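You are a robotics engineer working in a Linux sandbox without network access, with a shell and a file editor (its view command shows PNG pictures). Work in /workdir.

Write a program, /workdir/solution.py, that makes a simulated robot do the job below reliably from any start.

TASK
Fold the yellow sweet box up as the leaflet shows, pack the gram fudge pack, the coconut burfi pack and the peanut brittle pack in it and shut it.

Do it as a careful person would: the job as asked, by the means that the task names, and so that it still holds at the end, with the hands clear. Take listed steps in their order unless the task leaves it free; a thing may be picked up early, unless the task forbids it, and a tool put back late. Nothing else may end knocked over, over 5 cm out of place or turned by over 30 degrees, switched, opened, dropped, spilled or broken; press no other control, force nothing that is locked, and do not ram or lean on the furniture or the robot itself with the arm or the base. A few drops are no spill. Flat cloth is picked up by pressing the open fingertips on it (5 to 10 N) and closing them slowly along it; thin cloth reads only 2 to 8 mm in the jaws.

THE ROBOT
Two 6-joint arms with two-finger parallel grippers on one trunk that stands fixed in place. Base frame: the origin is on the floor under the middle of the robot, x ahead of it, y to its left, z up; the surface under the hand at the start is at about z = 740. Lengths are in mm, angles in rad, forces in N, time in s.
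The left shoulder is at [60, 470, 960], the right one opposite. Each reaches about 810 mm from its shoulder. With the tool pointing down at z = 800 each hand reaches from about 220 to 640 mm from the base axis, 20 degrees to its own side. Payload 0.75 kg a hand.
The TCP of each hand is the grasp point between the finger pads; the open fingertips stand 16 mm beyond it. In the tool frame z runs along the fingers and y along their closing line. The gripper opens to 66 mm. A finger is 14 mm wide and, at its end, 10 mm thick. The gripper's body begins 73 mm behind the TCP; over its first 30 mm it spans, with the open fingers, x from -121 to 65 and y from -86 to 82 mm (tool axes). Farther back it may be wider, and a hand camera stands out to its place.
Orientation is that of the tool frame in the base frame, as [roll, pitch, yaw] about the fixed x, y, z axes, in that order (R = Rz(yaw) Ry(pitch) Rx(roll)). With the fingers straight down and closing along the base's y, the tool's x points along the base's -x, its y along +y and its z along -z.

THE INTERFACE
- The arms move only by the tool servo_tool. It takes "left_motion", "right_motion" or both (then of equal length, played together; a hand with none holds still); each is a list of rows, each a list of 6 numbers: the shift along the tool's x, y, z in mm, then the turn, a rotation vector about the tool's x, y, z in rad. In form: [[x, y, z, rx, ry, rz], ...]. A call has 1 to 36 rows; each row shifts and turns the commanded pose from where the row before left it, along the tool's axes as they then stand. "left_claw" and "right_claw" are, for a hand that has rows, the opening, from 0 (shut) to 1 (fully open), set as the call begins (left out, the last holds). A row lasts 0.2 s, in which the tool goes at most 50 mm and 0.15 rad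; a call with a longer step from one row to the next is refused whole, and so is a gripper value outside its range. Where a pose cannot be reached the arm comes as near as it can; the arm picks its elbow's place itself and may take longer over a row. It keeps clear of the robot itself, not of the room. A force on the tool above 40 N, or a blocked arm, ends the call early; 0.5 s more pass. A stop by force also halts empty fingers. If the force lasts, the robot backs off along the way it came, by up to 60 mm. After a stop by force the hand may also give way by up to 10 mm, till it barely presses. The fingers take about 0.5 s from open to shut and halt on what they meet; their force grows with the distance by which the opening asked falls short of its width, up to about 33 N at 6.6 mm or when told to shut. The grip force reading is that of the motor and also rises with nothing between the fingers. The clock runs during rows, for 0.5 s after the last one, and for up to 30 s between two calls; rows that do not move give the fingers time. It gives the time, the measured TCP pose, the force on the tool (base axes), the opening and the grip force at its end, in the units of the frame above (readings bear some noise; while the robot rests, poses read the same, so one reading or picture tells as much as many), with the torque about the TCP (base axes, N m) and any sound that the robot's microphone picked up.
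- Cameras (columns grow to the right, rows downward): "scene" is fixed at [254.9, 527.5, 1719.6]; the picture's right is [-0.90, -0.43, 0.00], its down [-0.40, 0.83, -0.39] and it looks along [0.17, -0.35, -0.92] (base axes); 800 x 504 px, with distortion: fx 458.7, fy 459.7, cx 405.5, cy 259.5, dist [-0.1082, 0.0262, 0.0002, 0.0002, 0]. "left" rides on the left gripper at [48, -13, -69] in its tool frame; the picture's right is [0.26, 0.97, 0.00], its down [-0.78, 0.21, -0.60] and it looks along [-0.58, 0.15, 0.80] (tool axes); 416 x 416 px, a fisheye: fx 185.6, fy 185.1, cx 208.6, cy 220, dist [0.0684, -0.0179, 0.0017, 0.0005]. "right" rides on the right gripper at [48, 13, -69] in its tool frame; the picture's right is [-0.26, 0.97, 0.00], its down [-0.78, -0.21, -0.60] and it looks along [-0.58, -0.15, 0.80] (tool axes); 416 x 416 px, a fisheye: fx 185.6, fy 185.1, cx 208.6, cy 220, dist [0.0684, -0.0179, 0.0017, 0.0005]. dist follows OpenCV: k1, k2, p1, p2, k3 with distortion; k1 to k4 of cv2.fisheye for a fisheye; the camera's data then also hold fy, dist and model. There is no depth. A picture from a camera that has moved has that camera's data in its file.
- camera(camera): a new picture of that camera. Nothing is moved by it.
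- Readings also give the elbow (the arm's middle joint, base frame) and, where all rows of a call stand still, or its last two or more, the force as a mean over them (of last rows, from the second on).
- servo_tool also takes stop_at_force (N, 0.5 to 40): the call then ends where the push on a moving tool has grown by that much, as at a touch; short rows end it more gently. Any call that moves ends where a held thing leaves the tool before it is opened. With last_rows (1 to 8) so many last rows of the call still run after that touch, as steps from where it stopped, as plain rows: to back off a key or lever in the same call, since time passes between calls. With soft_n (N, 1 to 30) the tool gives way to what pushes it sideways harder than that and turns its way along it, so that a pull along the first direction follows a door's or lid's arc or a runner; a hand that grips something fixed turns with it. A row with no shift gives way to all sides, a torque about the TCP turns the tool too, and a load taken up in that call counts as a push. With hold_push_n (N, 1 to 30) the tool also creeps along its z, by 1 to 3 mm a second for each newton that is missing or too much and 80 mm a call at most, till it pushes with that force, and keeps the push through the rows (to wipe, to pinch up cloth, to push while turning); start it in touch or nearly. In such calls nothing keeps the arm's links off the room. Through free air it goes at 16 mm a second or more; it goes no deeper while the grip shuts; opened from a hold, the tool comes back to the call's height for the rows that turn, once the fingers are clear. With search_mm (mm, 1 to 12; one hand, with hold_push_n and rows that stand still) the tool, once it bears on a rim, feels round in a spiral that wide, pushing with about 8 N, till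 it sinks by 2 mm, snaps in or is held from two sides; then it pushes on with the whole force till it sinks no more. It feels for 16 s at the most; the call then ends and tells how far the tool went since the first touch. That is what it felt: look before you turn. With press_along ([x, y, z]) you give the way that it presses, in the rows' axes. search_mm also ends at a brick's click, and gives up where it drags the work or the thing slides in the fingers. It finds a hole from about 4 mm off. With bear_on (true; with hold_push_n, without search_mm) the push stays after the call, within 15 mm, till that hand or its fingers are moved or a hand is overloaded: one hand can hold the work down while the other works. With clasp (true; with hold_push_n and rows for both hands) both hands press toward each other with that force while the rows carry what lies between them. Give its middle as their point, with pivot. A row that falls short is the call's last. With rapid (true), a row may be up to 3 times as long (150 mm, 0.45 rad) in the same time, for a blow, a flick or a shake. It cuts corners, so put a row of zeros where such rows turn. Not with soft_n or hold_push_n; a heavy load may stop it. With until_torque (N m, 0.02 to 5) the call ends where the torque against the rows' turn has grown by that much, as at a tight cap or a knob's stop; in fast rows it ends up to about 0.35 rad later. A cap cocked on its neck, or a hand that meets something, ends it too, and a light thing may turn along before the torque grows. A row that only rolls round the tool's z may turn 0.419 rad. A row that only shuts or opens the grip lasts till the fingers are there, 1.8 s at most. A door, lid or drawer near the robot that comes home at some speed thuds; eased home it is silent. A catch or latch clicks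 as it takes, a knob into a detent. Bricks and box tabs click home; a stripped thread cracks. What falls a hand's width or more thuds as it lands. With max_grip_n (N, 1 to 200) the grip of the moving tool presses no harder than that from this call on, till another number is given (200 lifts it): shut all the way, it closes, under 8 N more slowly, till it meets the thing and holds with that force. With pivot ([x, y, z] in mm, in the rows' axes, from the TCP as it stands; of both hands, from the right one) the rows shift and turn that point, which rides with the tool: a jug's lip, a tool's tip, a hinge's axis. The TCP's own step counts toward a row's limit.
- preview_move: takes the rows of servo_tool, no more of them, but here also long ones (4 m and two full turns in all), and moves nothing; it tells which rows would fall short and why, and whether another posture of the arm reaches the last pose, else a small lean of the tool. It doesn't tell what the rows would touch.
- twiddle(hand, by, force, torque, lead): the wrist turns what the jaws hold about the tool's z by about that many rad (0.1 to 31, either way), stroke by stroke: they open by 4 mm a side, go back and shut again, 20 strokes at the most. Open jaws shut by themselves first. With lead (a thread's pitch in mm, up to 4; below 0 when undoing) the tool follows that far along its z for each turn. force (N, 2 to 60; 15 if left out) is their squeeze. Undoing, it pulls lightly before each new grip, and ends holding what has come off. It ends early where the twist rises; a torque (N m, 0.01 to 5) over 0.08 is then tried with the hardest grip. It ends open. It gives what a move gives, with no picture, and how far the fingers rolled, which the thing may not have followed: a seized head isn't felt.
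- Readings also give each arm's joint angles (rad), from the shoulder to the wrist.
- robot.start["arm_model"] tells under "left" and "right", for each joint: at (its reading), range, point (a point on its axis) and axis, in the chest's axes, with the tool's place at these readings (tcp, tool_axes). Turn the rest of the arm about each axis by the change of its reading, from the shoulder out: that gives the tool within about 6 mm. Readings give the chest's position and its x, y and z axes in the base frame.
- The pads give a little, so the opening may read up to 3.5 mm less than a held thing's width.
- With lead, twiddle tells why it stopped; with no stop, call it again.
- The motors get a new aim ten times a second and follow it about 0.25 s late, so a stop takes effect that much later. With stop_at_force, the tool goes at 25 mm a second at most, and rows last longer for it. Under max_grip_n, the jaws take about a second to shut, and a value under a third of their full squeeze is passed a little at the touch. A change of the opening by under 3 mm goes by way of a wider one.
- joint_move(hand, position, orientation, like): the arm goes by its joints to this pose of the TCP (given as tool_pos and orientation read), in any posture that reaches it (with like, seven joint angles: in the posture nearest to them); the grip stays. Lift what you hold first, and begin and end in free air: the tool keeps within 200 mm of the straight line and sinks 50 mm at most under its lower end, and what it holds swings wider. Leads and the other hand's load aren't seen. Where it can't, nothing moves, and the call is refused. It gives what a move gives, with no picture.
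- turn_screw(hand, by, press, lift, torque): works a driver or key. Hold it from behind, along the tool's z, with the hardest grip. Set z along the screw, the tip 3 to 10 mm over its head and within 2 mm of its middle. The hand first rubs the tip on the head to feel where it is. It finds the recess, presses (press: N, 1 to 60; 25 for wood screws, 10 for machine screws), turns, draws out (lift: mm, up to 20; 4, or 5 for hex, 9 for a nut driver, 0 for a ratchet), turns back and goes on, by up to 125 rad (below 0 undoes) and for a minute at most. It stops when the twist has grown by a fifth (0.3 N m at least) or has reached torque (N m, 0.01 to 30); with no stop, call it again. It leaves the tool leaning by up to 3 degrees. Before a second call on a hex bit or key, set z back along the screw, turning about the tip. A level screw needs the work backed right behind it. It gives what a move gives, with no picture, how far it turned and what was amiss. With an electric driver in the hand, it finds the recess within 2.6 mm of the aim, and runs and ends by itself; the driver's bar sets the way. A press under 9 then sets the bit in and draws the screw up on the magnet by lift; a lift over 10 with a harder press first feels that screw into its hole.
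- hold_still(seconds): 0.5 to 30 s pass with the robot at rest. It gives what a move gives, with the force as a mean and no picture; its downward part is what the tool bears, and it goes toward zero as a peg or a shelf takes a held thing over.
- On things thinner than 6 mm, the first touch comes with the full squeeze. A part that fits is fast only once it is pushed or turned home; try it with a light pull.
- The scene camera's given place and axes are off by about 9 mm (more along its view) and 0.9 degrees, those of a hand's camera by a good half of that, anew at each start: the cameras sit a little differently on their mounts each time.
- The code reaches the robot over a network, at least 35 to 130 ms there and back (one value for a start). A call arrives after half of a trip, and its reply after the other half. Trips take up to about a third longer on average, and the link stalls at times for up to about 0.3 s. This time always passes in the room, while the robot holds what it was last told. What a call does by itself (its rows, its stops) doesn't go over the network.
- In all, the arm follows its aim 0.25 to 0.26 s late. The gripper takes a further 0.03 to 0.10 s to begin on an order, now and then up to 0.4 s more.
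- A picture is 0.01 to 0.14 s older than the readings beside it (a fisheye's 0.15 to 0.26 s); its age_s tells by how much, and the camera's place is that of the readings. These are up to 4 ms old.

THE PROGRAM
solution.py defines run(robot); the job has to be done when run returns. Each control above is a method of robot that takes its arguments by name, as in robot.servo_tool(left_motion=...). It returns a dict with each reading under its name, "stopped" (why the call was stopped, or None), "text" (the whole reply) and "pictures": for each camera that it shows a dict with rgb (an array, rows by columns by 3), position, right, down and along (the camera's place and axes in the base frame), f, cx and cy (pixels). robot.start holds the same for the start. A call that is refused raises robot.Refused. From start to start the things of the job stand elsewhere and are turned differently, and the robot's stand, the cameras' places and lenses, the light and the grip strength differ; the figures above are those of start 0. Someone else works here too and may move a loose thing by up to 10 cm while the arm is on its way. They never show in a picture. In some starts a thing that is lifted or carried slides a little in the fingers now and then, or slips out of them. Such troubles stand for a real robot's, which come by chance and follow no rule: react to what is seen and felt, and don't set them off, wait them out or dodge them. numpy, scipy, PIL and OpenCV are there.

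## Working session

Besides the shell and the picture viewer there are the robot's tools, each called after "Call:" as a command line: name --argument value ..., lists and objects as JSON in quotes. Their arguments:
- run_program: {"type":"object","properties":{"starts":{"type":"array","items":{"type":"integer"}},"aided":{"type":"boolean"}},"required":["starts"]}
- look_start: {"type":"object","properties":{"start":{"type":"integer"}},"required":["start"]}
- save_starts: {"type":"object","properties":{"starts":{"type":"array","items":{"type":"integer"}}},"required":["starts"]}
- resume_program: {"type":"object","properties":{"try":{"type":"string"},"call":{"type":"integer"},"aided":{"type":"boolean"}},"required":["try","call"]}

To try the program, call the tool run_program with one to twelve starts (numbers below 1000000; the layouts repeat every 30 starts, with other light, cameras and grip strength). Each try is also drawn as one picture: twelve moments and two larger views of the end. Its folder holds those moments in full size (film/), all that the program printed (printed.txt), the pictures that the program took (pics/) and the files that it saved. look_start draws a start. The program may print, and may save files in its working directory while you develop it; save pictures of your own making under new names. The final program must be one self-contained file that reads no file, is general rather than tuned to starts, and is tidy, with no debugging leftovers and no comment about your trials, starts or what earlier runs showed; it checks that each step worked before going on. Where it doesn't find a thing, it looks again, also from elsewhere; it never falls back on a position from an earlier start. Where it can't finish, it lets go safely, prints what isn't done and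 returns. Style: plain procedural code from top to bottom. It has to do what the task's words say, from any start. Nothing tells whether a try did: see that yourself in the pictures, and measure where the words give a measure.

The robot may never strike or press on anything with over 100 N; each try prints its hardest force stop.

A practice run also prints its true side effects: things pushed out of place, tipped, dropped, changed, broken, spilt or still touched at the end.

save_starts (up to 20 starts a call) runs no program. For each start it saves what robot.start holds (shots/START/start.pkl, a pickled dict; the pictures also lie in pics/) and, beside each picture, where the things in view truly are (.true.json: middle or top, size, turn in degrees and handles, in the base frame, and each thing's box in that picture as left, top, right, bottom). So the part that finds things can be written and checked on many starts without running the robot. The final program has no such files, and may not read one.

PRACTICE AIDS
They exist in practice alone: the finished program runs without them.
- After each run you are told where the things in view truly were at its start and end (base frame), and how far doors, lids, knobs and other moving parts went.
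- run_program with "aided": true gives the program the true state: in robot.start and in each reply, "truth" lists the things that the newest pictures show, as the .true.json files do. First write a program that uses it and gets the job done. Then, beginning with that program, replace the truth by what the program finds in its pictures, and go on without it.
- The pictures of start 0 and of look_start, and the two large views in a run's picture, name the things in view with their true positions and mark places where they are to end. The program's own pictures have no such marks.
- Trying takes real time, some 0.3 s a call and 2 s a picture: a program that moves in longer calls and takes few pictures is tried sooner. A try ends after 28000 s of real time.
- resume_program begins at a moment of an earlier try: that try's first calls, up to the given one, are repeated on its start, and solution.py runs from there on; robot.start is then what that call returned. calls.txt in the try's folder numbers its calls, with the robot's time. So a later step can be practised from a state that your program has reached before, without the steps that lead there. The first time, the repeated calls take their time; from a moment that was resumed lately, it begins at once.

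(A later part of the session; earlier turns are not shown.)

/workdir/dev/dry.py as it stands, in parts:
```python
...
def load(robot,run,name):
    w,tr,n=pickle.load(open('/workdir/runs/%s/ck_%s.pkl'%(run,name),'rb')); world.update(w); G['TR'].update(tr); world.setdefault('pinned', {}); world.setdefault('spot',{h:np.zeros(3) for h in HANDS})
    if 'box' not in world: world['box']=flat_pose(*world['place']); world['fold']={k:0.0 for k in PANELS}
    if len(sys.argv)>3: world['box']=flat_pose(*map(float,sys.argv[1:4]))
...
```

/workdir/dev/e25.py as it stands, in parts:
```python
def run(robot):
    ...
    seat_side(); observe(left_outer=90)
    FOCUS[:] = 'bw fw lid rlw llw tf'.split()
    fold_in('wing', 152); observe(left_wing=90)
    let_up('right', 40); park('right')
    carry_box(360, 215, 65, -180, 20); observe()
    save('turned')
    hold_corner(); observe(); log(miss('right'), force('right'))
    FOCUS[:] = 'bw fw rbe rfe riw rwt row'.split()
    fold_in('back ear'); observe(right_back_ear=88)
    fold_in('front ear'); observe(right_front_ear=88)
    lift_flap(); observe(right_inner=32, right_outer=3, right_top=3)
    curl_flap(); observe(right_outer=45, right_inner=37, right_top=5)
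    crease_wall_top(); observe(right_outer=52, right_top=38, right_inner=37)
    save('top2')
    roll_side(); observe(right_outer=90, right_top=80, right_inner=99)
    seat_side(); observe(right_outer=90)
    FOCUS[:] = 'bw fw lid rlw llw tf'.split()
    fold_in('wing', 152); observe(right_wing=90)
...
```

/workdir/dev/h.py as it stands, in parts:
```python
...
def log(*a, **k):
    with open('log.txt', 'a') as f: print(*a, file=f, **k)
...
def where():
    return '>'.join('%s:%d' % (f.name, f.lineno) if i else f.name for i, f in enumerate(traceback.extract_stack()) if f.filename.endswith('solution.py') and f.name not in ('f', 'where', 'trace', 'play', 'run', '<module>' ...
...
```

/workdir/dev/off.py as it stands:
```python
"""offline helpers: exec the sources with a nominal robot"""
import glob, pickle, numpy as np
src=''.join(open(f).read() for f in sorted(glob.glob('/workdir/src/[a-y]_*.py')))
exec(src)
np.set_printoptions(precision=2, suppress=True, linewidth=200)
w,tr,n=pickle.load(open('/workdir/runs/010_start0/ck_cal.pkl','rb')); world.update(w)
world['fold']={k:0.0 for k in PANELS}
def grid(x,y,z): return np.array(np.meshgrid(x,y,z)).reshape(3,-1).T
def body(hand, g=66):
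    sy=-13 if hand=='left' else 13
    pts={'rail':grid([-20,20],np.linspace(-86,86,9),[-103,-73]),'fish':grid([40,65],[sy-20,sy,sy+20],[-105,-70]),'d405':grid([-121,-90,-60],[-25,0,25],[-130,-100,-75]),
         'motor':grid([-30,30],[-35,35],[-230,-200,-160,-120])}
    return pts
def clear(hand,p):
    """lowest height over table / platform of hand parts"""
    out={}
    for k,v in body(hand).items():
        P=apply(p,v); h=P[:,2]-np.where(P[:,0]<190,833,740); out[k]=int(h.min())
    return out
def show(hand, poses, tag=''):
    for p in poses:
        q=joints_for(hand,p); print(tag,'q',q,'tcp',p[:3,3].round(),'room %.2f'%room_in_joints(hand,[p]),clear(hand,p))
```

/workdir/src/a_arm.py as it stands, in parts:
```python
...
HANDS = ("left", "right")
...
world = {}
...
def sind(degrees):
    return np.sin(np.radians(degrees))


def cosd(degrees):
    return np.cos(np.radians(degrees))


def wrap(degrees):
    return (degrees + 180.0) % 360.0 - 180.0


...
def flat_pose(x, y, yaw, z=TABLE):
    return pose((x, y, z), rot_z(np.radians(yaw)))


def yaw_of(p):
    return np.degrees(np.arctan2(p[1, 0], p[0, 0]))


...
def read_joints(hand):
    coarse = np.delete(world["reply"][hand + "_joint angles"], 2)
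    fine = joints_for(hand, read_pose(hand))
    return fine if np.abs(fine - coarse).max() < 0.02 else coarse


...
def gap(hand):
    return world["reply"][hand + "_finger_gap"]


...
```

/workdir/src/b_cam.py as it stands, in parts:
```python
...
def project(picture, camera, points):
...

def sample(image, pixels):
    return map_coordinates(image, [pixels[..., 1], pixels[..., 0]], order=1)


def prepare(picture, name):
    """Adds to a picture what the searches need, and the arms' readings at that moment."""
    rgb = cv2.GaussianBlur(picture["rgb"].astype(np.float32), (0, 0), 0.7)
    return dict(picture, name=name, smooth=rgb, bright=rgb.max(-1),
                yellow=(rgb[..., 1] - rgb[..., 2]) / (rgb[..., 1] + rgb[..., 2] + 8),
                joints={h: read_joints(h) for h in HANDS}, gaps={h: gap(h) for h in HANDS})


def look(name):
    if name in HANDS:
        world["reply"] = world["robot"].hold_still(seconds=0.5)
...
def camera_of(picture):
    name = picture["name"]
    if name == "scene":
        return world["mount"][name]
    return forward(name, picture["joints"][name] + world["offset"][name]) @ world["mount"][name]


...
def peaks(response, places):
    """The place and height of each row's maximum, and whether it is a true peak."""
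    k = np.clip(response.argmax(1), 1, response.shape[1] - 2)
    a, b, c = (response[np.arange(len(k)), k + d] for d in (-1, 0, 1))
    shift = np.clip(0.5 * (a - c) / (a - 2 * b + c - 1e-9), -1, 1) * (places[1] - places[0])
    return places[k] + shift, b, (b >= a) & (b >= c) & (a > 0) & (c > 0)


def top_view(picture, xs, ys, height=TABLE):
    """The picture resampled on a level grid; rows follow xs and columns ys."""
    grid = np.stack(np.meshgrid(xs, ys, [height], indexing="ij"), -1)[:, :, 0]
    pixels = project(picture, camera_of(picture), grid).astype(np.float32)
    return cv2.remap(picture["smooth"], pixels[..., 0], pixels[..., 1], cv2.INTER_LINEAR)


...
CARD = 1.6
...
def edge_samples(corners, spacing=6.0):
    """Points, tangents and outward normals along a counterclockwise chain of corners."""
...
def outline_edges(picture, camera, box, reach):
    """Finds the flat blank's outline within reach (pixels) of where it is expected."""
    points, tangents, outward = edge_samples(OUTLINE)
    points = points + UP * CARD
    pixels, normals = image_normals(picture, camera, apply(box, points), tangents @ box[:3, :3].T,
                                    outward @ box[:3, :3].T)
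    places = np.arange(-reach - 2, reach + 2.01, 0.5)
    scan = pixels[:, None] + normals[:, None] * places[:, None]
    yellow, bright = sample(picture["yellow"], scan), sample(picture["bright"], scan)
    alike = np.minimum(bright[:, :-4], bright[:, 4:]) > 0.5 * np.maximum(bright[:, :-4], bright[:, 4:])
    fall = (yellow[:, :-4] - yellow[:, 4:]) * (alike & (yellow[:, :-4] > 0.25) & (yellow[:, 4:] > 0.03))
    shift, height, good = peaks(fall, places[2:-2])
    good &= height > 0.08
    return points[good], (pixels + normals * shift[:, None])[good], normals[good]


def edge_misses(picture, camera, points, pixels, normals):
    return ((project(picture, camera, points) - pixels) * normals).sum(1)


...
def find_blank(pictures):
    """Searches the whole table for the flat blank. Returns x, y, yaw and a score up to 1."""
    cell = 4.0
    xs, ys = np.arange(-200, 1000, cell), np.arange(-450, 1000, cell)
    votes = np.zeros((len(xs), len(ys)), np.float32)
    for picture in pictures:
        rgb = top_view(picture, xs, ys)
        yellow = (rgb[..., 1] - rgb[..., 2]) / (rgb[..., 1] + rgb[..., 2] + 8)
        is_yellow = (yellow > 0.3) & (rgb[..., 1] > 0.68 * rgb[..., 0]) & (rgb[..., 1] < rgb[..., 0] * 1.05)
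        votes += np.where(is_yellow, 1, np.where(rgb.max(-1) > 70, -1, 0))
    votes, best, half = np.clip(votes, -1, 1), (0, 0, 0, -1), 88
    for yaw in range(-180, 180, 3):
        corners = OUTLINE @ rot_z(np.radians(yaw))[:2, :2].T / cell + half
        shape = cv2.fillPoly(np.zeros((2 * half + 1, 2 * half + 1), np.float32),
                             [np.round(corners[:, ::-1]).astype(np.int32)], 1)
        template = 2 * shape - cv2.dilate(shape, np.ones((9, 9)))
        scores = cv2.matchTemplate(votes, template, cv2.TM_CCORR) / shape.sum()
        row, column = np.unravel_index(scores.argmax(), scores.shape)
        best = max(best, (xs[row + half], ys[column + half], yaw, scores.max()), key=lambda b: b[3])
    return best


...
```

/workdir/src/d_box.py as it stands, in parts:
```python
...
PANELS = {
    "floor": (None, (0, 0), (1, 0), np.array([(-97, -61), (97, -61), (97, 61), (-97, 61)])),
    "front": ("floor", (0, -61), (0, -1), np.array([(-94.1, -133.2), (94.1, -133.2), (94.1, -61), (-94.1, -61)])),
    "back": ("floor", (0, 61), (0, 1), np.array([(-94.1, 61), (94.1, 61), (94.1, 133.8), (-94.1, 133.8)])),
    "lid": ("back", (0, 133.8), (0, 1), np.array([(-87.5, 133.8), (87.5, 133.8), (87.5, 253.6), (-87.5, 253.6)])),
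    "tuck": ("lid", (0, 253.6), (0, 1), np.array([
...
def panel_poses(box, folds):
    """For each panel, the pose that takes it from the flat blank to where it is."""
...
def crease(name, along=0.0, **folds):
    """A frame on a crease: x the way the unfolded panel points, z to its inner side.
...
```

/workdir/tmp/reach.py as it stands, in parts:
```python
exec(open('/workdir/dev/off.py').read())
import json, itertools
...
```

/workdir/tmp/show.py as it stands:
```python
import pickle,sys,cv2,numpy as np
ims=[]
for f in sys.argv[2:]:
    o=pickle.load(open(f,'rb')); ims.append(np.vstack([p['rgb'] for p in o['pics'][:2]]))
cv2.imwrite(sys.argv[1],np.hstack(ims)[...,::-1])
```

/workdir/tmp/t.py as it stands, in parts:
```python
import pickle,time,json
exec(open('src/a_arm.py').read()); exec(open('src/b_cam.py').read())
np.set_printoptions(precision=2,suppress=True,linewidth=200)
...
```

```bash
cd /workdir && python3 - <<'E'
import pickle,glob,numpy as np
for f in sorted(glob.glob('runs/*/obs_*.pkl')):
    o=pickle.load(open(f,'rb'))
    b=o['box']
    if f[5:8] in ('041','042','043','046','052','055','056','059'):
        print(f[5:8],f[-6:-4],len(o['pics']),b[:2,3].round(),round(np.degrees(np.arctan2(b[1,0],b[0,0]))),' '.join('%s=%.0f%s'%(''.join(w[0] for w in k.split()) if k!='lid' else k,v,'' if o['fresh'][k] else '?') for k,v in o['fold'].items() if abs(v)>2.5))
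E
```

```text
041 01 3 [346. 311.] -107 
041 02 3 [346. 321.] -93 
041 03 3 [349. 318.] -94 lw=31
041 04 3 [351. 319.] -94 b=91 lbe=-36? lw=-8 rbe=-39
041 05 3 [402. 323.] -88 b=88 lbe=-36 lw=-8 rbe=-39
041 06 3 [433. 324.] -85 b=86 lbe=-36 lw=-8 rbe=-39
041 07 3 [430. 319.] -85 b=86 lbe=-36? lw=-8 rbe=-39
041 08 3 [452. 319.] -89 f=11 b=86 lbe=-36? lw=-8 rbe=-38
041 09 3 [456. 318.] -90 f=93 b=86 lid=-3 lfe=-28 lbe=-36? lw=-8 rfe=-28 rbe=-38
041 10 3 [480. 314.] -96 f=94 b=87 lid=-3 lfe=4 lbe=-36? lw=-8 rfe=-28 rbe=-38
042 01 3 [433. 318.] -85 b=85 lbe=-36? lw=-8 rbe=-38
042 02 3 [452. 318.] -89 f=13 b=85 lbe=-36? lw=-8 rbe=-38
042 03 3 [456. 317.] -90 f=91 b=85 lfe=-18 lbe=-36? lw=-8 rfe=-18 rbe=-38
042 04 3 [456. 317.] -90 f=75 b=85? lfe=90 lbe=-34? lw=-9 rfe=-18 rbe=-37
042 05 3 [420. 316.] -81 f=80 b=135? lfe=90 lbe=-83 lw=4 rfe=-14 rbe=-37
042 06 3 [422. 316.] -81 f=80 b=135? li=29? lfe=90 lbe=-83? lw=4 rfe=-14 rbe=-37
042 07 3 [423. 316.] -81 f=80 b=135? lo=11? li=53 lfe=90 lbe=-83? lw=4 rfe=-14 rbe=-37
042 08 3 [411. 314.] -79 f=82 b=87? lo=51 lt=28 li=74 lfe=88 lbe=-83? rfe=-14 rbe=-37
043 01 3 [456. 317.] -90 f=91 b=85 lfe=-19 lbe=-36? lw=-8 rfe=-19 rbe=-38
043 02 3 [455. 317.] -90 f=91 b=83 lfe=-20 lbe=92 lw=-9 rfe=-19 rbe=-37
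043 03 3 [456. 317.] -90 f=75 b=83? lfe=91 lbe=92 lw=-9 rfe=-19 rbe=-37
043 04 3 [457. 317.] -90 f=78 b=83? li=26? lfe=91 lbe=92 lw=-9 rfe=-19 rbe=-37
043 05 3 [457. 317.] -90 f=78 b=83? lo=45 li=36 lfe=91 lbe=92? lw=-9 rfe=-19 rbe=-37
043 06 3 [457. 317.] -90 f=92 b=83? lo=45 li=36 lfe=91 lbe=92? lw=-9 rfe=-19 rbe=-37
043 07 3 [446. 313.] -87 f=91 b=84? lo=51 lt=32 li=75 lfe=90 lbe=92? lw=-9 rfe=-19 rbe=-37
046 01 3 [457. 317.] -90 f=92 b=83? lo=44 li=37 lfe=91 lbe=92? lw=-9 rfe=-19 rbe=-37
046 02 3 [457. 317.] -90 f=91 b=83? lo=51 lt=35 li=37 lfe=91 lbe=92? lw=-9 rfe=-19 rbe=-37
046 03 3 [450. 317.] -88 f=91 b=84? lo=51 lt=44 li=64 lfe=90 lbe=88 lw=-9 rfe=-18 rbe=-37
052 01 3 [457. 317.] -90 f=91 b=83? lo=51 lt=35 li=37 lfe=91 lbe=91 lw=-9 rfe=-19 rbe=-37
052 02 3 [458. 317.] -91 f=90 b=87? lo=90 lt=81 li=98 lfe=90 lbe=90 lw=-9 rfe=-18 rbe=-37
055 01 3 [459. 318.] -91 f=90 b=87 lo=90 lt=82 li=98 lfe=90? lbe=90? lw=-9 rfe=-18 rbe=-37
055 02 3 [370. 240.] 65 f=90 b=87 lo=90 lt=82 li=98 lfe=90? lbe=90 lw=-9 rfe=-18 rbe=-37
055 03 3 [370. 238.] 65 f=90 b=87 lo=90 lt=96 li=85 lfe=90? lbe=90 lw=-9 rfe=-18 rbe=-37
055 04 3 [369. 234.] 65 f=90 b=87 lo=90 lt=96 li=85 lfe=90? lbe=90 lw=-9 rfe=-15 rbe=89
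055 05 3 [370. 232.] 64 f=86 b=87 lo=90 lt=96 li=84 lfe=90? lbe=90 lw=-9 rfe=99 rbe=88
055 06 3 [370. 228.] 63 f=86 b=87 lo=90 lt=95 li=84 lfe=90? lbe=90 lw=-9 ri=27? rfe=99 rbe=88
055 07 3 [369. 227.] 64 f=86 b=87 lo=90 lt=96 li=84 lfe=90? lbe=90 lw=-9 ro=45? ri=34 rfe=98 rbe=89
055 08 3 [368. 225.] 64 f=86 b=86 lo=90 lt=96 li=84 lfe=90? lbe=90 lw=-9 ro=81? rt=41 ri=34 rfe=99 rbe=89
056 01 3 [368. 224.] 64 f=87 b=86 lo=90 lt=96 li=84 lfe=90? lbe=90 lw=-9 ro=81? rt=42 ri=40 rfe=89 rbe=89
056 02 3 [365. 213.] 65 f=86 b=86 lo=90 lt=96 li=84 lfe=90 lbe=90 lw=-9 ro=90 rt=80 ri=100 rfe=90 rbe=90?
056 03 3 [365. 212.] 64 f=86 b=86 lo=90? lt=96 li=84 lfe=90 lbe=90? lw=-9? ro=90 rt=80 ri=100 rfe=90 rbe=90
056 04 3 [401. 242.] -90 f=86 b=86 lo=90 lt=96 li=84 lfe=90 lbe=90? lw=-9 ro=90 rt=80 ri=100 rfe=90 rbe=90?
059 01 3 [459. 317.] -91 f=90 b=87? lo=90 lt=82 li=98 lfe=90? lbe=90? lw=-9 rfe=-18 rbe=-37
059 02 3 [457. 317.] -90 f=90 b=87? lo=90 lt=94 li=85 lfe=90? lbe=90? lw=-9 rfe=-18 rbe=-37
059 03 3 [457. 317.] -90 f=90 b=91? lid=-4 lo=90 lt=94 li=86 lfe=90? lbe=90? lw=93 rfe=-18 rbe=-37
059 04 3 [361. 215.] 65 f=90 b=91 lid=-3 lo=90 lt=94 li=86 lfe=90? lbe=90? lw=92 rfe=-18 rbe=-37
059 05 3 [359. 214.] 65 f=90 b=91 lid=-3 lo=90 lt=96 li=85 lfe=90? lbe=90 lw=92 rfe=-18 rbe=-37
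059 06 3 [357. 212.] 66 f=90 b=90 lid=-3 lo=90 lt=96 li=84 lfe=90? lbe=90 lw=92 rfe=-16 rbe=87
059 07 3 [358. 210.] 66 f=85 b=90 lid=-3 lo=90 lt=96 li=84 lfe=90 lbe=90 lw=92 rfe=98 rbe=70
059 08 3 [358. 206.] 65 f=85 b=90 lid=-3 lo=90 lt=96 li=84 lfe=90 lbe=90 lw=92 ri=26? rfe=98 rbe=70
059 09 3 [358. 206.] 65 f=85 b=88 lid=-3 lo=90 lt=96 li=84 lfe=90 lbe=90 lw=92 ri=39? rfe=98 rbe=71
059 10 3 [358. 206.] 65 f=85 b=88 lid=-3 lo=90 lt=96 li=84 lfe=90 lbe=90 lw=92 ri=39? rfe=98 rbe=71
059 11 3 [359. 205.] 64 f=90 b=88 lid=-3 lo=90 lt=96 li=84 lfe=90 lbe=90 lw=92 ri=39? rfe=90 rbe=71
059 12 3 [359. 204.] 64 f=90 b=88 lid=-3 lo=90 lt=96 li=84 lfe=90? lbe=90 lw=92 ri=39? rfe=88 rbe=71
059 13 3 [358. 204.] 65 f=90 b=91 lid=-4 lo=90 lt=96 li=84 lfe=90? lbe=90? lw=92 ri=39? rfe=88 rbe=71 rw=92
059 14 3 [399. 343.] -65 f=91 b=91 lid=-3 lo=90 lt=95 li=84 lfe=90? lbe=90? lw=92 ri=39? rfe=88 rbe=71 rw=92
059 15 3 [396. 348.] -66 f=91 b=91 lid=-3 lo=90 lt=95 li=84 lfe=90? lbe=90? lw=92 ri=39? rfe=88 rbe=71 rw=92
059 16 3 [397. 347.] -66 f=91 b=91 lid=-3 lo=90 lt=95 li=84 lfe=90? lbe=90? lw=92 ri=39? rfe=87 rbe=71 rw=76
059 17 3 [397. 347.] -66 f=91 b=91 lid=-3 lo=90 lt=95 li=84 lfe=90? lbe=90? lw=92 ri=39? rfe=87 rbe=71 rw=76
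059 18 3 [431. 363.] -64 f=91 b=91 lid=3 t=44 lo=90 lt=95 li=84 lfe=90? lbe=90? lw=92 ri=39? rfe=87 rbe=71 rw=76
059 19 3 [429. 363.] -65 f=85 b=90 lid=90 t=90 lo=90 lt=95 li=85 lfe=90 lbe=90? lw=92 ri=39? rfe=125 rbe=70 rw=72
```

```bash
cd /workdir && python3 tmp/show.py tmp/a.png runs/041_start0/obs_03.pkl runs/041_start0/obs_04.pkl runs/043_start0/obs_01.pkl runs/043_start0/obs_04.pkl && python3 tmp/show.py tmp/b.png runs/043_start0/obs_05.pkl runs/046_start0/obs_02.pkl runs/055_start0/obs_06.pkl runs/056_start0/obs_01.pkl
```

```text
(no output)
```

View /workdir/tmp/a.png

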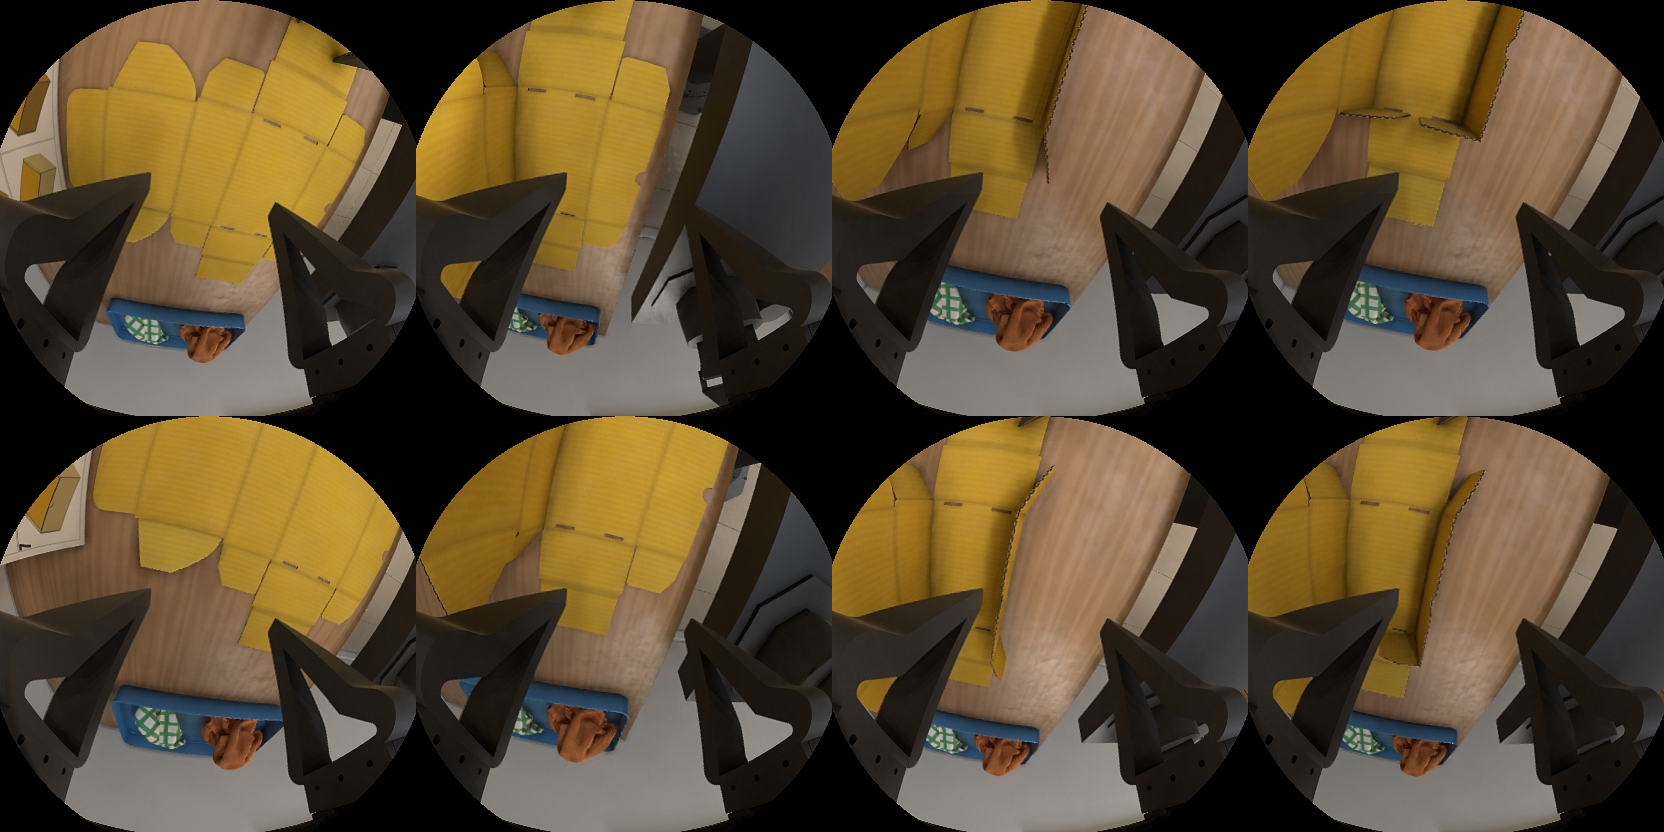

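View /workdir/tmp/b.png

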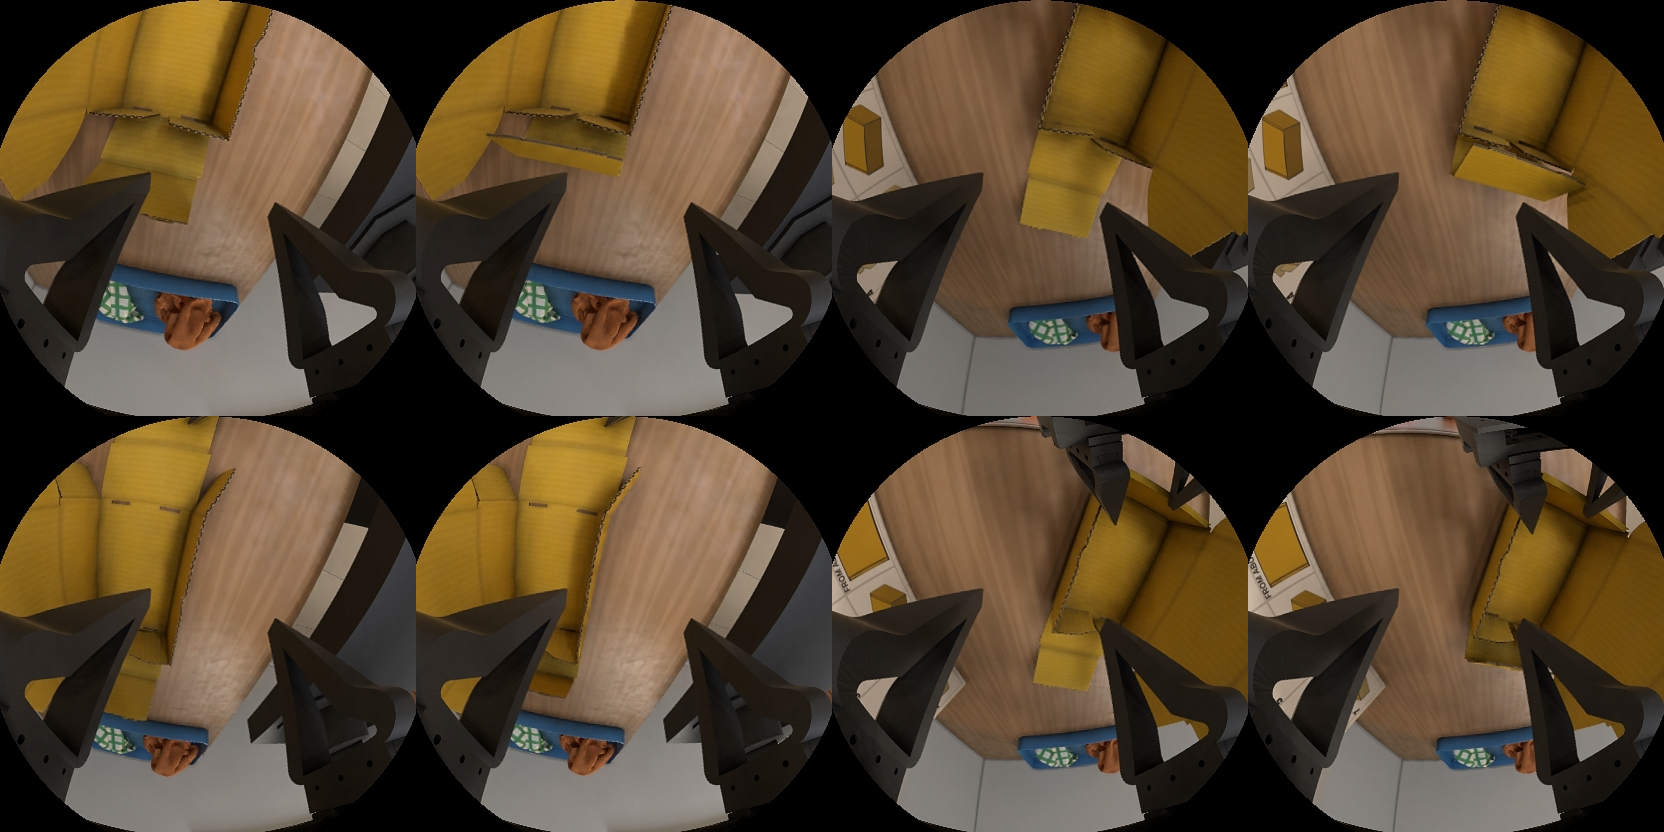

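```bash
cd /workdir && python3 - <<'E'
import cv2,numpy as np
ims=[cv2.resize(cv2.imread(f'shots/{s}/pics/000_left.png')[:300],(266,192),interpolation=cv2.INTER_AREA) for s in range(30)]
cv2.imwrite('tmp/a.png',np.vstack([np.hstack(ims[i:i+6]) for i in range(0,30,6)]))
E
```

```text
(no output)
```

View /workdir/tmp/a.png

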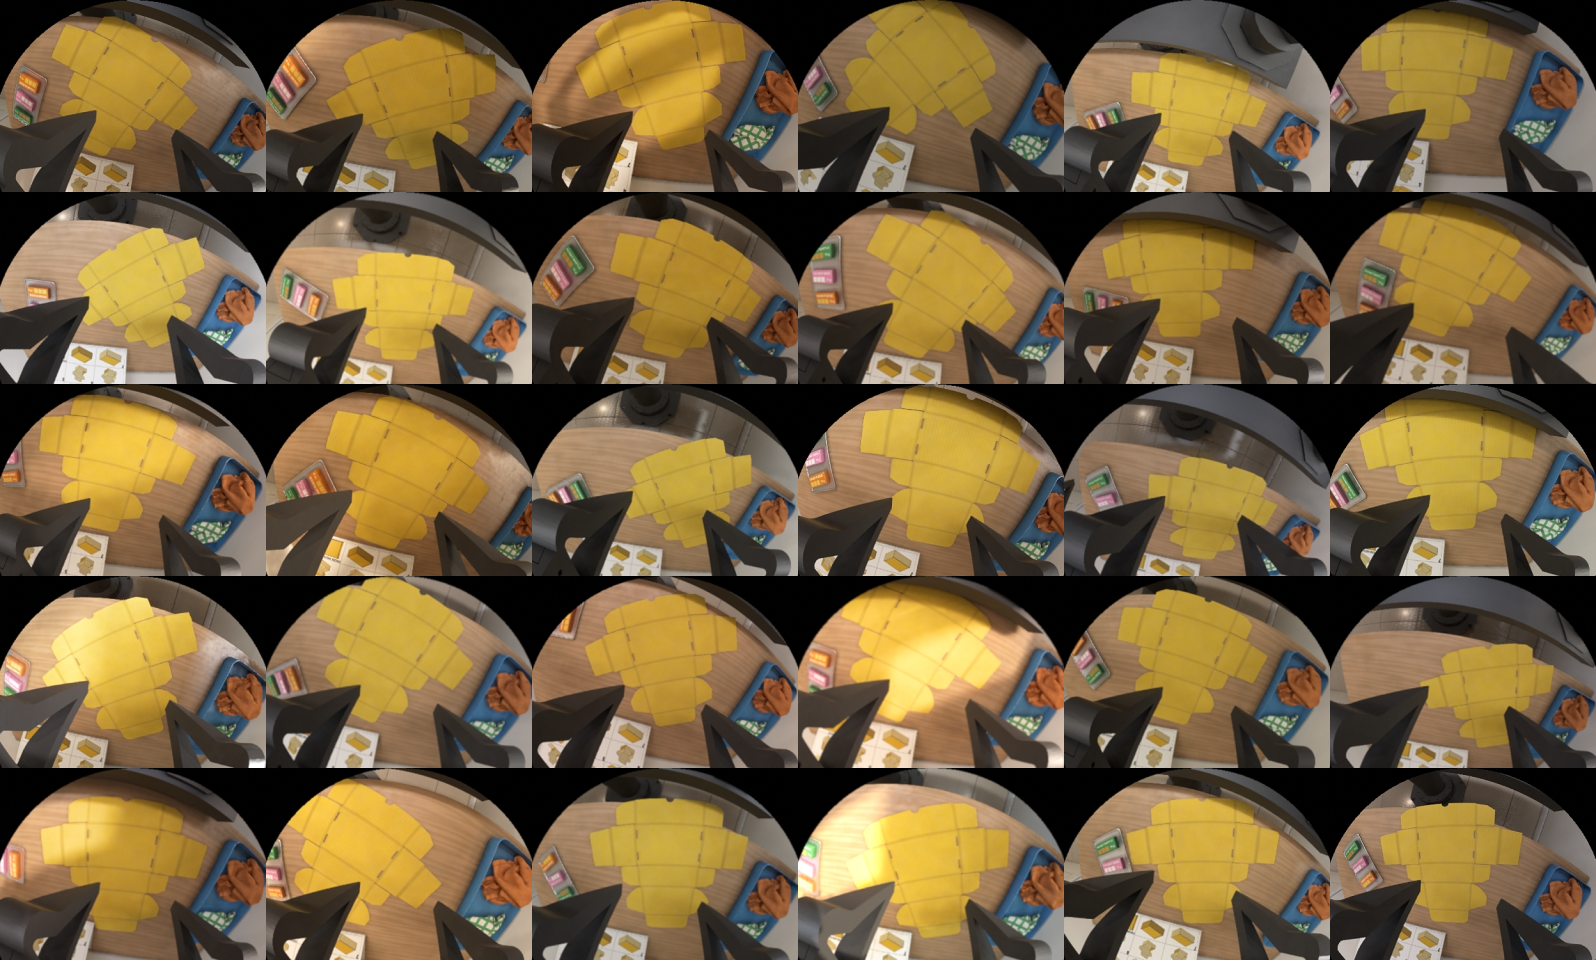

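```bash
cd /workdir && python3 - <<'E'
import cv2,numpy as np,json,pickle
exec(open('dev/off.py').read())
print(json.load(open('shots/0/pics/000_left.true.json'))[:2] if isinstance(json.load(open('shots/0/pics/000_left.true.json')),list) else list(json.load(open('shots/0/pics/000_left.true.json')).items())[:1])
for s in range(30):
    st=pickle.load(open(f'shots/{s}/start.pkl','rb'))
    out=[]
    for cam in ('left','scene'):
        p=st['pictures'][cam]; rgb=cv2.GaussianBlur(p['rgb'].astype(np.float32),(0,0),0.7)
        R,G,B=rgb.transpose(2,0,1); ex=(2*G-R-B)/(R+G+B+20); y=(G-B)/(G+B+8)
        m=((ex>0.1)&(G<1.1*R)).astype(np.uint8); n,l,stt,_=cv2.connectedComponentsWithStats(m); k=1+stt[1:,4].argmax(); m=(l==k).astype(np.uint8)
        inn=cv2.erode(m,np.ones((5,5)))>0; ring=(cv2.dilate(m,np.ones((21,21)))>0)&(cv2.dilate(m,np.ones((7,7)))==0)&(R>90)&(R>1.15*B)
        out.append('ex card %s table %s y card %s table %s'%tuple(np.percentile(a[b],[2,50,98] if 0 else [2,98]).round(2) for a,b in ((ex,inn),(ex,ring),(y,inn),(y,ring))))
    print(s,out[0],'|',out[1][:42])
E
```

```text
[('time_s', 0.0)]
0 ex card [0.12 0.16] table [-0.02  0.  ] y card [0.43 0.51] table [0.07 0.19] | ex card [0.13 0.16] table [-0.01  0.07] y 
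1 ex card [0.12 0.15] table [-0.02  0.01] y card [0.45 0.55] table [0.06 0.21] | ex card [0.12 0.16] table [-0.02  0.  ] y 
2 ex card [0.11 0.16] table [-0.03 -0.01] y card [0.44 0.54] table [0.11 0.23] | ex card [0.11 0.14] table [-0.03 -0.01] y 
3 ex card [0.13 0.17] table [-0.01  0.01] y card [0.4  0.49] table [0.11 0.16] | ex card [0.13 0.16] table [-0.01  0.01] y 
4 ex card [0.13 0.17] table [-0.01  0.05] y card [0.39 0.48] table [0.08 0.18] | ex card [0.14 0.17] table [-0.    0.01] y 
5 ex card [0.12 0.16] table [-0.02 -0.  ] y card [0.38 0.49] table [0.09 0.15] | ex card [0.13 0.16] table [-0.01  0.  ] y 
6 ex card [0.13 0.17] table [-0.01  0.  ] y card [0.35 0.43] table [0.05 0.13] | ex card [0.11 0.15] table [-0.03 -0.01] y 
7 ex card [0.13 0.17] table [-0.01  0.01] y card [0.4  0.48] table [0.04 0.17] | ex card [0.12 0.15] table [-0.02 -0.  ] y 
8 ex card [0.12 0.15] table [-0.02 -0.  ] y card [0.45 0.53] table [0.07 0.2 ] | ex card [0.12 0.14] table [-0.02 -0.  ] y 
9 ex card [0.12 0.16] table [-0.02  0.  ] y card [0.41 0.49] table [0.05 0.19] | ex card [0.12 0.14] table [-0.02  0.08] y 
10 ex card [0.12 0.16] table [-0.02  0.  ] y card [0.42 0.56] table [0.15 0.2 ] | ex card [0.11 0.15] table [-0.02 -0.01] y 
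11 ex card [0.11 0.15] table [-0.02  0.  ] y card [0.41 0.53] table [0.08 0.19] | ex card [0.13 0.15] table [-0.02 -0.01] y 
12 ex card [0.12 0.16] table [-0.02 -0.  ] y card [0.42 0.5 ] table [0.07 0.2 ] | ex card [0.13 0.17] table [-0.02 -0.  ] y 
13 ex card [0.11 0.16] table [-0.02  0.01] y card [0.48 0.57] table [0.1  0.26] | ex card [0.11 0.16] table [-0.02  0.08] y 
14 ex card [0.14 0.17] table [-0.01  0.01] y card [0.39 0.47] table [0.05 0.16] | ex card [0.13 0.16] table [-0.01  0.01] y 
15 ex card [0.12 0.16] table [-0.02 -0.  ] y card [0.39 0.52] table [0.05 0.19] | ex card [0.11 0.14] table [-0.03 -0.01] y 
16 ex card [0.13 0.16] table [-0.02  0.01] y card [0.37 0.44] table [0.04 0.15] | ex card [0.13 0.16] table [-0.02 -0.  ] y 
17 ex card [0.14 0.18] table [-0.    0.01] y card [0.39 0.51] table [0.11 0.18] | ex card [0.14 0.18] table [-0.    0.01] y 
18 ex card [0.11 0.16] table [-0.02  0.02] y card [0.23 0.5 ] table [0.03 0.19] | ex card [0.1  0.14] table [-0.04  0.1 ] y 
19 ex card [0.13 0.17] table [-0.02 -0.  ] y card [0.39 0.46] table [0.05 0.16] | ex card [0.12 0.15] table [-0.01  0.  ] y 
20 ex card [0.11 0.14] table [-0.03 -0.01] y card [0.41 0.48] table [0.06 0.19] | ex card [0.12 0.15] table [-0.02  0.09] y 
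21 ex card [0.11 0.15] table [-0.03  0.01] y card [0.26 0.54] table [0.1  0.22] | ex card [0.1  0.13] table [-0.04  0.1 ] y 
22 ex card [0.13 0.17] table [-0.    0.01] y card [0.42 0.5 ] table [0.12 0.19] | ex card [0.14 0.17] table [-0.    0.01] y 
23 ex card [0.12 0.16] table [-0.02 -0.  ] y card [0.39 0.47] table [0.11 0.16] | ex card [0.12 0.15] table [-0.02 -0.01] y 
24 ex card [0.11 0.15] table [-0.03  0.  ] y card [0.28 0.51] table [0.09 0.19] | ex card [0.12 0.15] table [-0.02  0.01] y 
25 ex card [0.12 0.16] table [-0.02 -0.  ] y card [0.43 0.5 ] table [0.12 0.21] | ex card [0.12 0.15] table [-0.01  0.02] y 
26 ex card [0.13 0.17] table [-0.01  0.01] y card [0.38 0.46] table [0.04 0.16] | ex card [0.13 0.16] table [-0.01  0.09] y 
27 ex card [0.13 0.19] table [-0.02  0.08] y card [0.22 0.5 ] table [0.06 0.18] | ex card [0.13 0.16] table [-0.    0.02] y 
28 ex card [0.13 0.16] table [-0.02  0.01] y card [0.39 0.47] table [0.04 0.18] | ex card [0.13 0.15] table [-0.02  0.08] y 
29 ex card [0.12 0.15] table [-0.02 -0.01] y card [0.38 0.45] table [0.06 0.15] | ex card [0.11 0.13] table [-0.03 -0.02] y 
```

```bash
cd /workdir && cp -r src tmp/src_v1 && python3 - <<'E'
import re
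s=open('src/b_cam.py').read()
s=s.replace('''def sample(image, pixels):
    return map_coordinates(image, [pixels[..., 1], pixels[..., 0]], order=1)
''','''def sample(image, pixels):
    return map_coordinates(image, [pixels[..., 1], pixels[..., 0]], order=1)


def yellowness(rgb):
    """About 1 on the card and 0 on the table, whatever the light."""
    red, green, blue = np.moveaxis(rgb, -1, 0)
    return np.clip(7 * (2 * green - red - blue) / (red + green + blue + 20), 0, 1) * (green < 1.12 * red)


def card_votes(rgb):
    """1 on the card, -1 on what is clearly not card, 0 on the dark robot."""
    return np.where(yellowness(rgb) > 0.45, 1, np.where(rgb.max(-1) > 80, -1, 0)).astype(np.float32)
''')
s=s.replace('''    return dict(picture, name=name, smooth=rgb, bright=rgb.max(-1),
                yellow=(rgb[..., 1] - rgb[..., 2]) / (rgb[..., 1] + rgb[..., 2] + 8),
                joints={h: read_joints(h) for h in HANDS}, gaps={h: gap(h) for h in HANDS})''','''    return dict(picture, name=name, smooth=rgb, bright=rgb.max(-1), yellow=yellowness(rgb),
                joints={h: read_joints(h) for h in HANDS})''')
s=s.replace('''    fall = (yellow[:, :-4] - yellow[:, 4:]) * (alike & (yellow[:, :-4] > 0.25) & (yellow[:, 4:] > 0.03))
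    shift, height, good = peaks(fall, places[2:-2])
    good &= height > 0.08''','''    fall = (yellow[:, :-4] - yellow[:, 4:]) * alike
    shift, height, good = peaks(fall, places[2:-2])
    good &= height > 0.25''')
s=s.replace('''    votes = np.zeros((len(xs), len(ys)), np.float32)
    for picture in pictures:
        rgb = top_view(picture, xs, ys)
        yellow = (rgb[..., 1] - rgb[..., 2]) / (rgb[..., 1] + rgb[..., 2] + 8)
        is_yellow = (yellow > 0.3) & (rgb[..., 1] > 0.68 * rgb[..., 0]) & (rgb[..., 1] < rgb[..., 0] * 1.05)
        votes += np.where(is_yellow, 1, np.where(rgb.max(-1) > 70, -1, 0))
''','''    votes = sum(card_votes(top_view(picture, xs, ys)) for picture in pictures)
''')
open('src/b_cam.py','w').write(s)
E
cat > src/e_track.py <<'E'


# ---------------------------------------------------------------- following the box in pictures

NAMES = list(PANELS)
CREASES = NAMES[1:]


def describe_panels():
    """A map of the flat blank's panels, each panel's outline, and points along all cut edges and creases."""
    chart, outlines, edges = np.full((700, 700), -1, np.int16), [], []
    for i, name in enumerate(NAMES):
        corners = PANELS[name][3]
        cv2.fillPoly(chart, [np.round(corners[:, ::-1] + 350).astype(np.int32)], i)
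        outlines.append(np.vstack([np.linspace(a, b, int(np.linalg.norm(b - a) / 20) + 1, endpoint=False)
                                   for a, b in zip(corners, np.roll(corners, -1, 0))]))
    for i, name in enumerate(NAMES):
        corners = PANELS[name][3]
        for point, tangent, out in zip(*edge_samples(np.vstack([corners, corners[:1]]), 5.0)):
            beyond = chart[tuple(np.round(point + 2 * out + 350).astype(int)[:2])]
            if beyond < 0 or PANELS[NAMES[beyond]][0] != name:
                edges.append([*point[:2], CARD / 2, 1, *tangent, 0, i, beyond >= 0 and NAMES[beyond] == PANELS[name][0]])
    edges = np.array(edges)
    owners = np.concatenate([[i] * len(outline) for i, outline in enumerate(outlines)])
    rim = np.column_stack([np.vstack(outlines), np.tile([CARD / 2, 1], (len(owners), 1))])
    return chart, (rim, owners), edges[:, :4], edges[:, 4:8], edges[:, 8].astype(int), edges[:, 9] > 0


CHART, RIM, EDGE_POINT, EDGE_TANGENT, EDGE_PANEL, EDGE_IS_CREASE = describe_panels()


def state_poses(state):
    """The panels' poses for a state: the box's x, y and yaw, then the angle of each crease."""
    return np.array(list(panel_poses(flat_pose(*state[:3]), dict(zip(CREASES, state[3:]))).values()))


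def placed(poses, points, owners):
    return np.einsum("nij,nj->ni", poses[owners, :3], points)


def in_sight(eye, poses, points):
    """Which points no panel hides from the eye."""
    axes, origins = poses[1:, :3, :3], poses[1:, None, :3, 3]
    ends, start = (points - origins) @ axes, (eye - origins) @ axes
    share = (CARD / 2 - start[..., 2]) / (ends[..., 2] - start[..., 2] + 1e-9)
    hit = np.clip(start[..., :2] + share[..., None] * (ends - start)[..., :2] + 350.5, 0, 699).astype(int)
    on_panel = CHART[hit[..., 0], hit[..., 1]] == np.arange(1, len(poses))[:, None]
    return ~np.any(on_panel & (share > 0) & (share < 0.992), axis=0)


def edge_strength(yellow, shade):
    """How much seven samples, a pixel apart across a line, look like the card's border, cut edge or crease."""
    border = np.abs(yellow[2] - yellow[4]) / 0.45 * (np.abs(shade[0] - shade[6]) < 0.9)
    line = (np.minimum(shade[1], shade[5]) - shade[3]) / 0.10
    step = np.abs(shade[2] - shade[4]) / 0.20
    return np.maximum(border, np.maximum(line, step) * (np.minimum(yellow[0], yellow[6]) > 0.45))


def add_evidence(picture):
    """Adds to a picture where there is card, and how well each pixel fits an edge in each of eight directions."""
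    votes = card_votes(picture["smooth"])
    hidden = cv2.dilate(cv2.erode((votes == 0).astype(np.uint8), np.ones((4, 4))), np.ones((10, 10))) > 0
    picture.update(camera=camera_of(picture), votes=votes * ~hidden, hidden=hidden,
                   shade=np.log(picture["smooth"][..., 1] + 15), edges=[])
    grid = np.moveaxis(np.indices(votes.shape, np.float32)[::-1], 0, -1)
    for a in np.arange(8) * 22.5:
        normal = np.float32([cosd(a), sind(a)])
        kernel = cv2.warpAffine(np.outer([0, 1, 1, 1, 1, 1, 0], np.eye(7)[3]), cv2.getRotationMatrix2D((3, 3), -a, 1), (7, 7))
        scans = [[cv2.remap(smooth, grid + k * normal, None, cv2.INTER_LINEAR) for k in range(-3, 4)]
                 for smooth in (cv2.filter2D(picture[key], -1, kernel / kernel.sum()) for key in ("yellow", "shade"))]
        strength = cv2.GaussianBlur(cv2.dilate(np.minimum(edge_strength(*scans), 1), np.ones((2, 2))), (0, 0), 0.8)
        picture["edges"].append((strength - 0.35) * ~hidden)
    picture["edges"] = np.array(picture["edges"])
    return picture


def edges_in(picture, state, poses):
    """The edge points that the picture should show: their numbers, pixels and normals."""
    points, camera = placed(poses, EDGE_POINT, EDGE_PANEL), picture["camera"]
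    pixels = project(picture, camera, points)
    inside = np.all((pixels > 4) & (pixels < np.array(picture["votes"].shape[::-1]) - 5), axis=1)
    sharp = ~EDGE_IS_CREASE | (np.abs(state[EDGE_PANEL + 2]) > 15)
    chosen = np.flatnonzero(inside & sharp)
    chosen = chosen[in_sight(camera[:3, 3], poses, points[chosen])]
    along = project(picture, camera, points[chosen] + placed(poses, EDGE_TANGENT[chosen], EDGE_PANEL[chosen])) - pixels[chosen]
    return chosen, pixels[chosen], along[:, ::-1] * (1, -1) / (np.linalg.norm(along, axis=1, keepdims=True) + 1e-9)


def silhouette(picture, poses):
    mask = np.zeros(picture["votes"].shape, np.uint8)
    corners = np.round(16 * project(picture, picture["camera"], placed(poses, *RIM))).astype(np.int32)
    for i in range(len(NAMES)):
        cv2.fillPoly(mask, [corners[RIM[1] == i]], 1, shift=4)
    return mask


def likeness(pictures, state, with_edges=True):
    """How well a state explains the pictures."""
    poses, score = state_poses(state), 0.0
    for picture in pictures:
        mask = silhouette(picture, poses)
        score += cv2.mean(picture["votes"], mask)[0] * cv2.countNonZero(mask) / 15
        if with_edges:
            _, pixels, normals = edges_in(picture, state, poses)
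            way = np.round(np.arctan2(normals[:, 1], normals[:, 0]) * 8 / np.pi).astype(int) % 8
            x, y = np.round(pixels).astype(int).T
            once = np.unique((x // 3 * 1000 + y // 3) * 4 + way // 2, return_index=True)[1]
            score += picture["edges"][way[once], y[once], x[once]].sum()
    return score


def sharpen(pictures, state, expected, spread, reach):
    """Fits the state to the edges that lie within reach (pixels) of where it puts them."""
    poses, places, views = state_poses(state), np.arange(-reach, reach + 0.01, 0.5), []
    for picture in pictures:
        chosen, pixels, normals = edges_in(picture, state, poses)
        across = (np.arange(-3, 4)[:, None, None] + places)[..., None] * normals[:, None]
        scans = [np.mean([sample(picture[key], pixels[:, None] + across + k * normals[:, None, ::-1] * (1, -1))
                          for k in (-1.5, 0, 1.5)], 0) for key in ("yellow", "shade")]
        shift, height, good = peaks(edge_strength(*scans) * (1 - 0.3 * (places / reach) ** 2), places)
        pixels = pixels + normals * shift[:, None]
        good &= (height > 0.5) & (sample(picture["hidden"].astype(np.float32), pixels) == 0)
        views.append((picture, chosen[good], pixels[good], normals[good]))

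    def misses(x):
        poses = state_poses(x)
        return np.concatenate([edge_misses(p, p["camera"], placed(poses, EDGE_POINT[c], EDGE_PANEL[c]), *found)
                               for p, c, *found in views] + [(x - state) / 20, 2 * (x - expected) / spread])

    return least_squares(misses, state, loss="cauchy", f_scale=0.4 * reach, max_nfev=6).x


def climb(score, state, steps):
    """Shifts and turns the box in ever smaller steps for as long as the score grows."""
    best = score(state)
    for size in steps:
        moves = [np.r_[sign * size * axis, np.zeros(len(CREASES))] for axis in np.diag([1, 1, 0.4]) for sign in (1, -1)]
        for _ in range(15):
            value, k = max((score(state + move), k) for k, move in enumerate(moves))
            if value <= best:
                break
            best, state = value, state + moves[k]
    return state


def track(pictures, box, folds, worked):
    """Finds the box's place and the angles of its creases, starting from what is expected.

    Worked holds the angles expected of the creases that have just been worked on."""
    before = np.r_[box[:2, 3], yaw_of(box), [folds[name] for name in CREASES]]
    expected = np.r_[before[:3], [worked.get(name, folds[name]) for name in CREASES]]
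    spread = np.r_[[300, 300, 100], [0.5 if name in world["locked"] else 3 if "top" in name else 40 if name in worked else 8
                                     for name in CREASES]]
    units = dict(zip(CREASES, np.eye(len(before))[3:]))
    ways = [(units[name], name in worked) for name in CREASES if name not in world["locked"] and "top" not in name]
    ways += [(units[a] - units[b], True) for a, b in (("back", "lid"), ("left outer", "left inner"), ("right outer", "right inner"))
             if a in worked]

    def score(state):
        return likeness(pictures, state) - 4 * np.log1p(((state - expected) / spread) ** 2).sum()

    def scan(state, way, span, step):
        return max((state + way * d for d in sorted(np.arange(-span, span + 0.1, step), key=abs)), key=score)

    results = []
    for state in (expected, before)[:1 + bool(worked)]:
        state = climb(lambda s: likeness(pictures, s, False), state, (16, 5))
        state = climb(score, state, (3, 1))
        for way, wide in sorted(ways, key=lambda w: not w[1]):
            state = scan(state, way, 60 if wide else 24, 3)
        results.append(sharpen(pictures, state, expected, spread, 3))
    state = max(results, key=score)
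    for way, _ in ways:
        state = scan(state, way, 12, 2)
    for reach in (3, 2):
        state = sharpen(pictures, state, expected, spread, reach)
    return state
E
cat > dev/tk.py <<'E'
"""tracker evaluation: tk.py glob [draw]"""
import sys,time
exec(open('/workdir/dev/off.py').read())
def ab(k): return ''.join(w[0] for w in k.split()) if k!='lid' else k
def loadobs(f):
    o=pickle.load(open(f,'rb')); world.update(o['cal']); pics=[]
    for p in o['pics']:
        if p['name']=='scene': continue
        rgb=cv2.GaussianBlur(p['rgb'].astype(np.float32),(0,0),0.7)
        pics.append(add_evidence(dict(p,smooth=rgb,bright=rgb.max(-1),yellow=yellowness(rgb))))
    return o,pics
def draw(pics,state,z=2):
    out=[]
    for p in pics:
        im=cv2.resize(p['rgb'][...,::-1],None,fx=z,fy=z,interpolation=cv2.INTER_CUBIC)
        c,px,n=edges_in(p,state,state_poses(state))
        for k,(x,y) in zip(c,px): cv2.circle(im,(int(z*x+z/2),int(z*y+z/2)),1,(255,0,0) if EDGE_IS_CREASE[k] else (0,0,255),-1)
        out.append(im[:int(290*z)])
    return np.vstack(out)
if __name__=='__main__':
    ims=[]
    for f in sorted(sum((glob.glob(g) for g in sys.argv[1].split(',')),[])):
        t=time.time(); o,pics=loadobs(f); box,fold=o['before']
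        if box is None: box=o['box']
        fold=fold or {k:0.0 for k in PANELS}
        worked={k.replace('_',' '):v for k,v in o.get('expected',{}).items()}
        for k in CREASES:
            if o['fresh'][k] and abs(o['fold'][k]-fold[k])>15 and k not in worked: worked[k]=o['fold'][k]+8
        world['locked']=[s+' '+n for s in ('left','right') for n in ('outer','top','inner','front ear','back ear') if fold[s+' outer']>85 and s+' outer' not in worked]
        s=track(pics,box,fold,worked); T=o['box']
        print(f[5:8],f[-6:-4],'%.0fs'%(time.time()-t),'d %.1f %.1f %.1f'%(s[0]-T[0,3],s[1]-T[1,3],wrap(s[2]-yaw_of(T))),' '.join('%s=%.0f/%.0f%s'%(ab(k),v,o['fold'][k],'' if o['fresh'][k] else '?') for k,v in zip(CREASES,s[3:]) if abs(v-o['fold'][k])>3),flush=True)
        if len(sys.argv)>2: ims.append(draw(pics,s,1.5))
    if ims: cv2.imwrite('/workdir/tmp/a.png',np.hstack(ims))
E
python3 dev/tk.py 'runs/043_start0/obs_0[456].pkl' d
```

```text
043 04 9s d 0.6 -1.4 -0.7 
043 05 9s d 0.6 -1.3 -0.6 lid=-4/-1
043 06 5s d 3.0 -1.0 0.3 lid=-5/-1 ro=-9/-0 rfe=-9/-19 rbe=-28/-37
```

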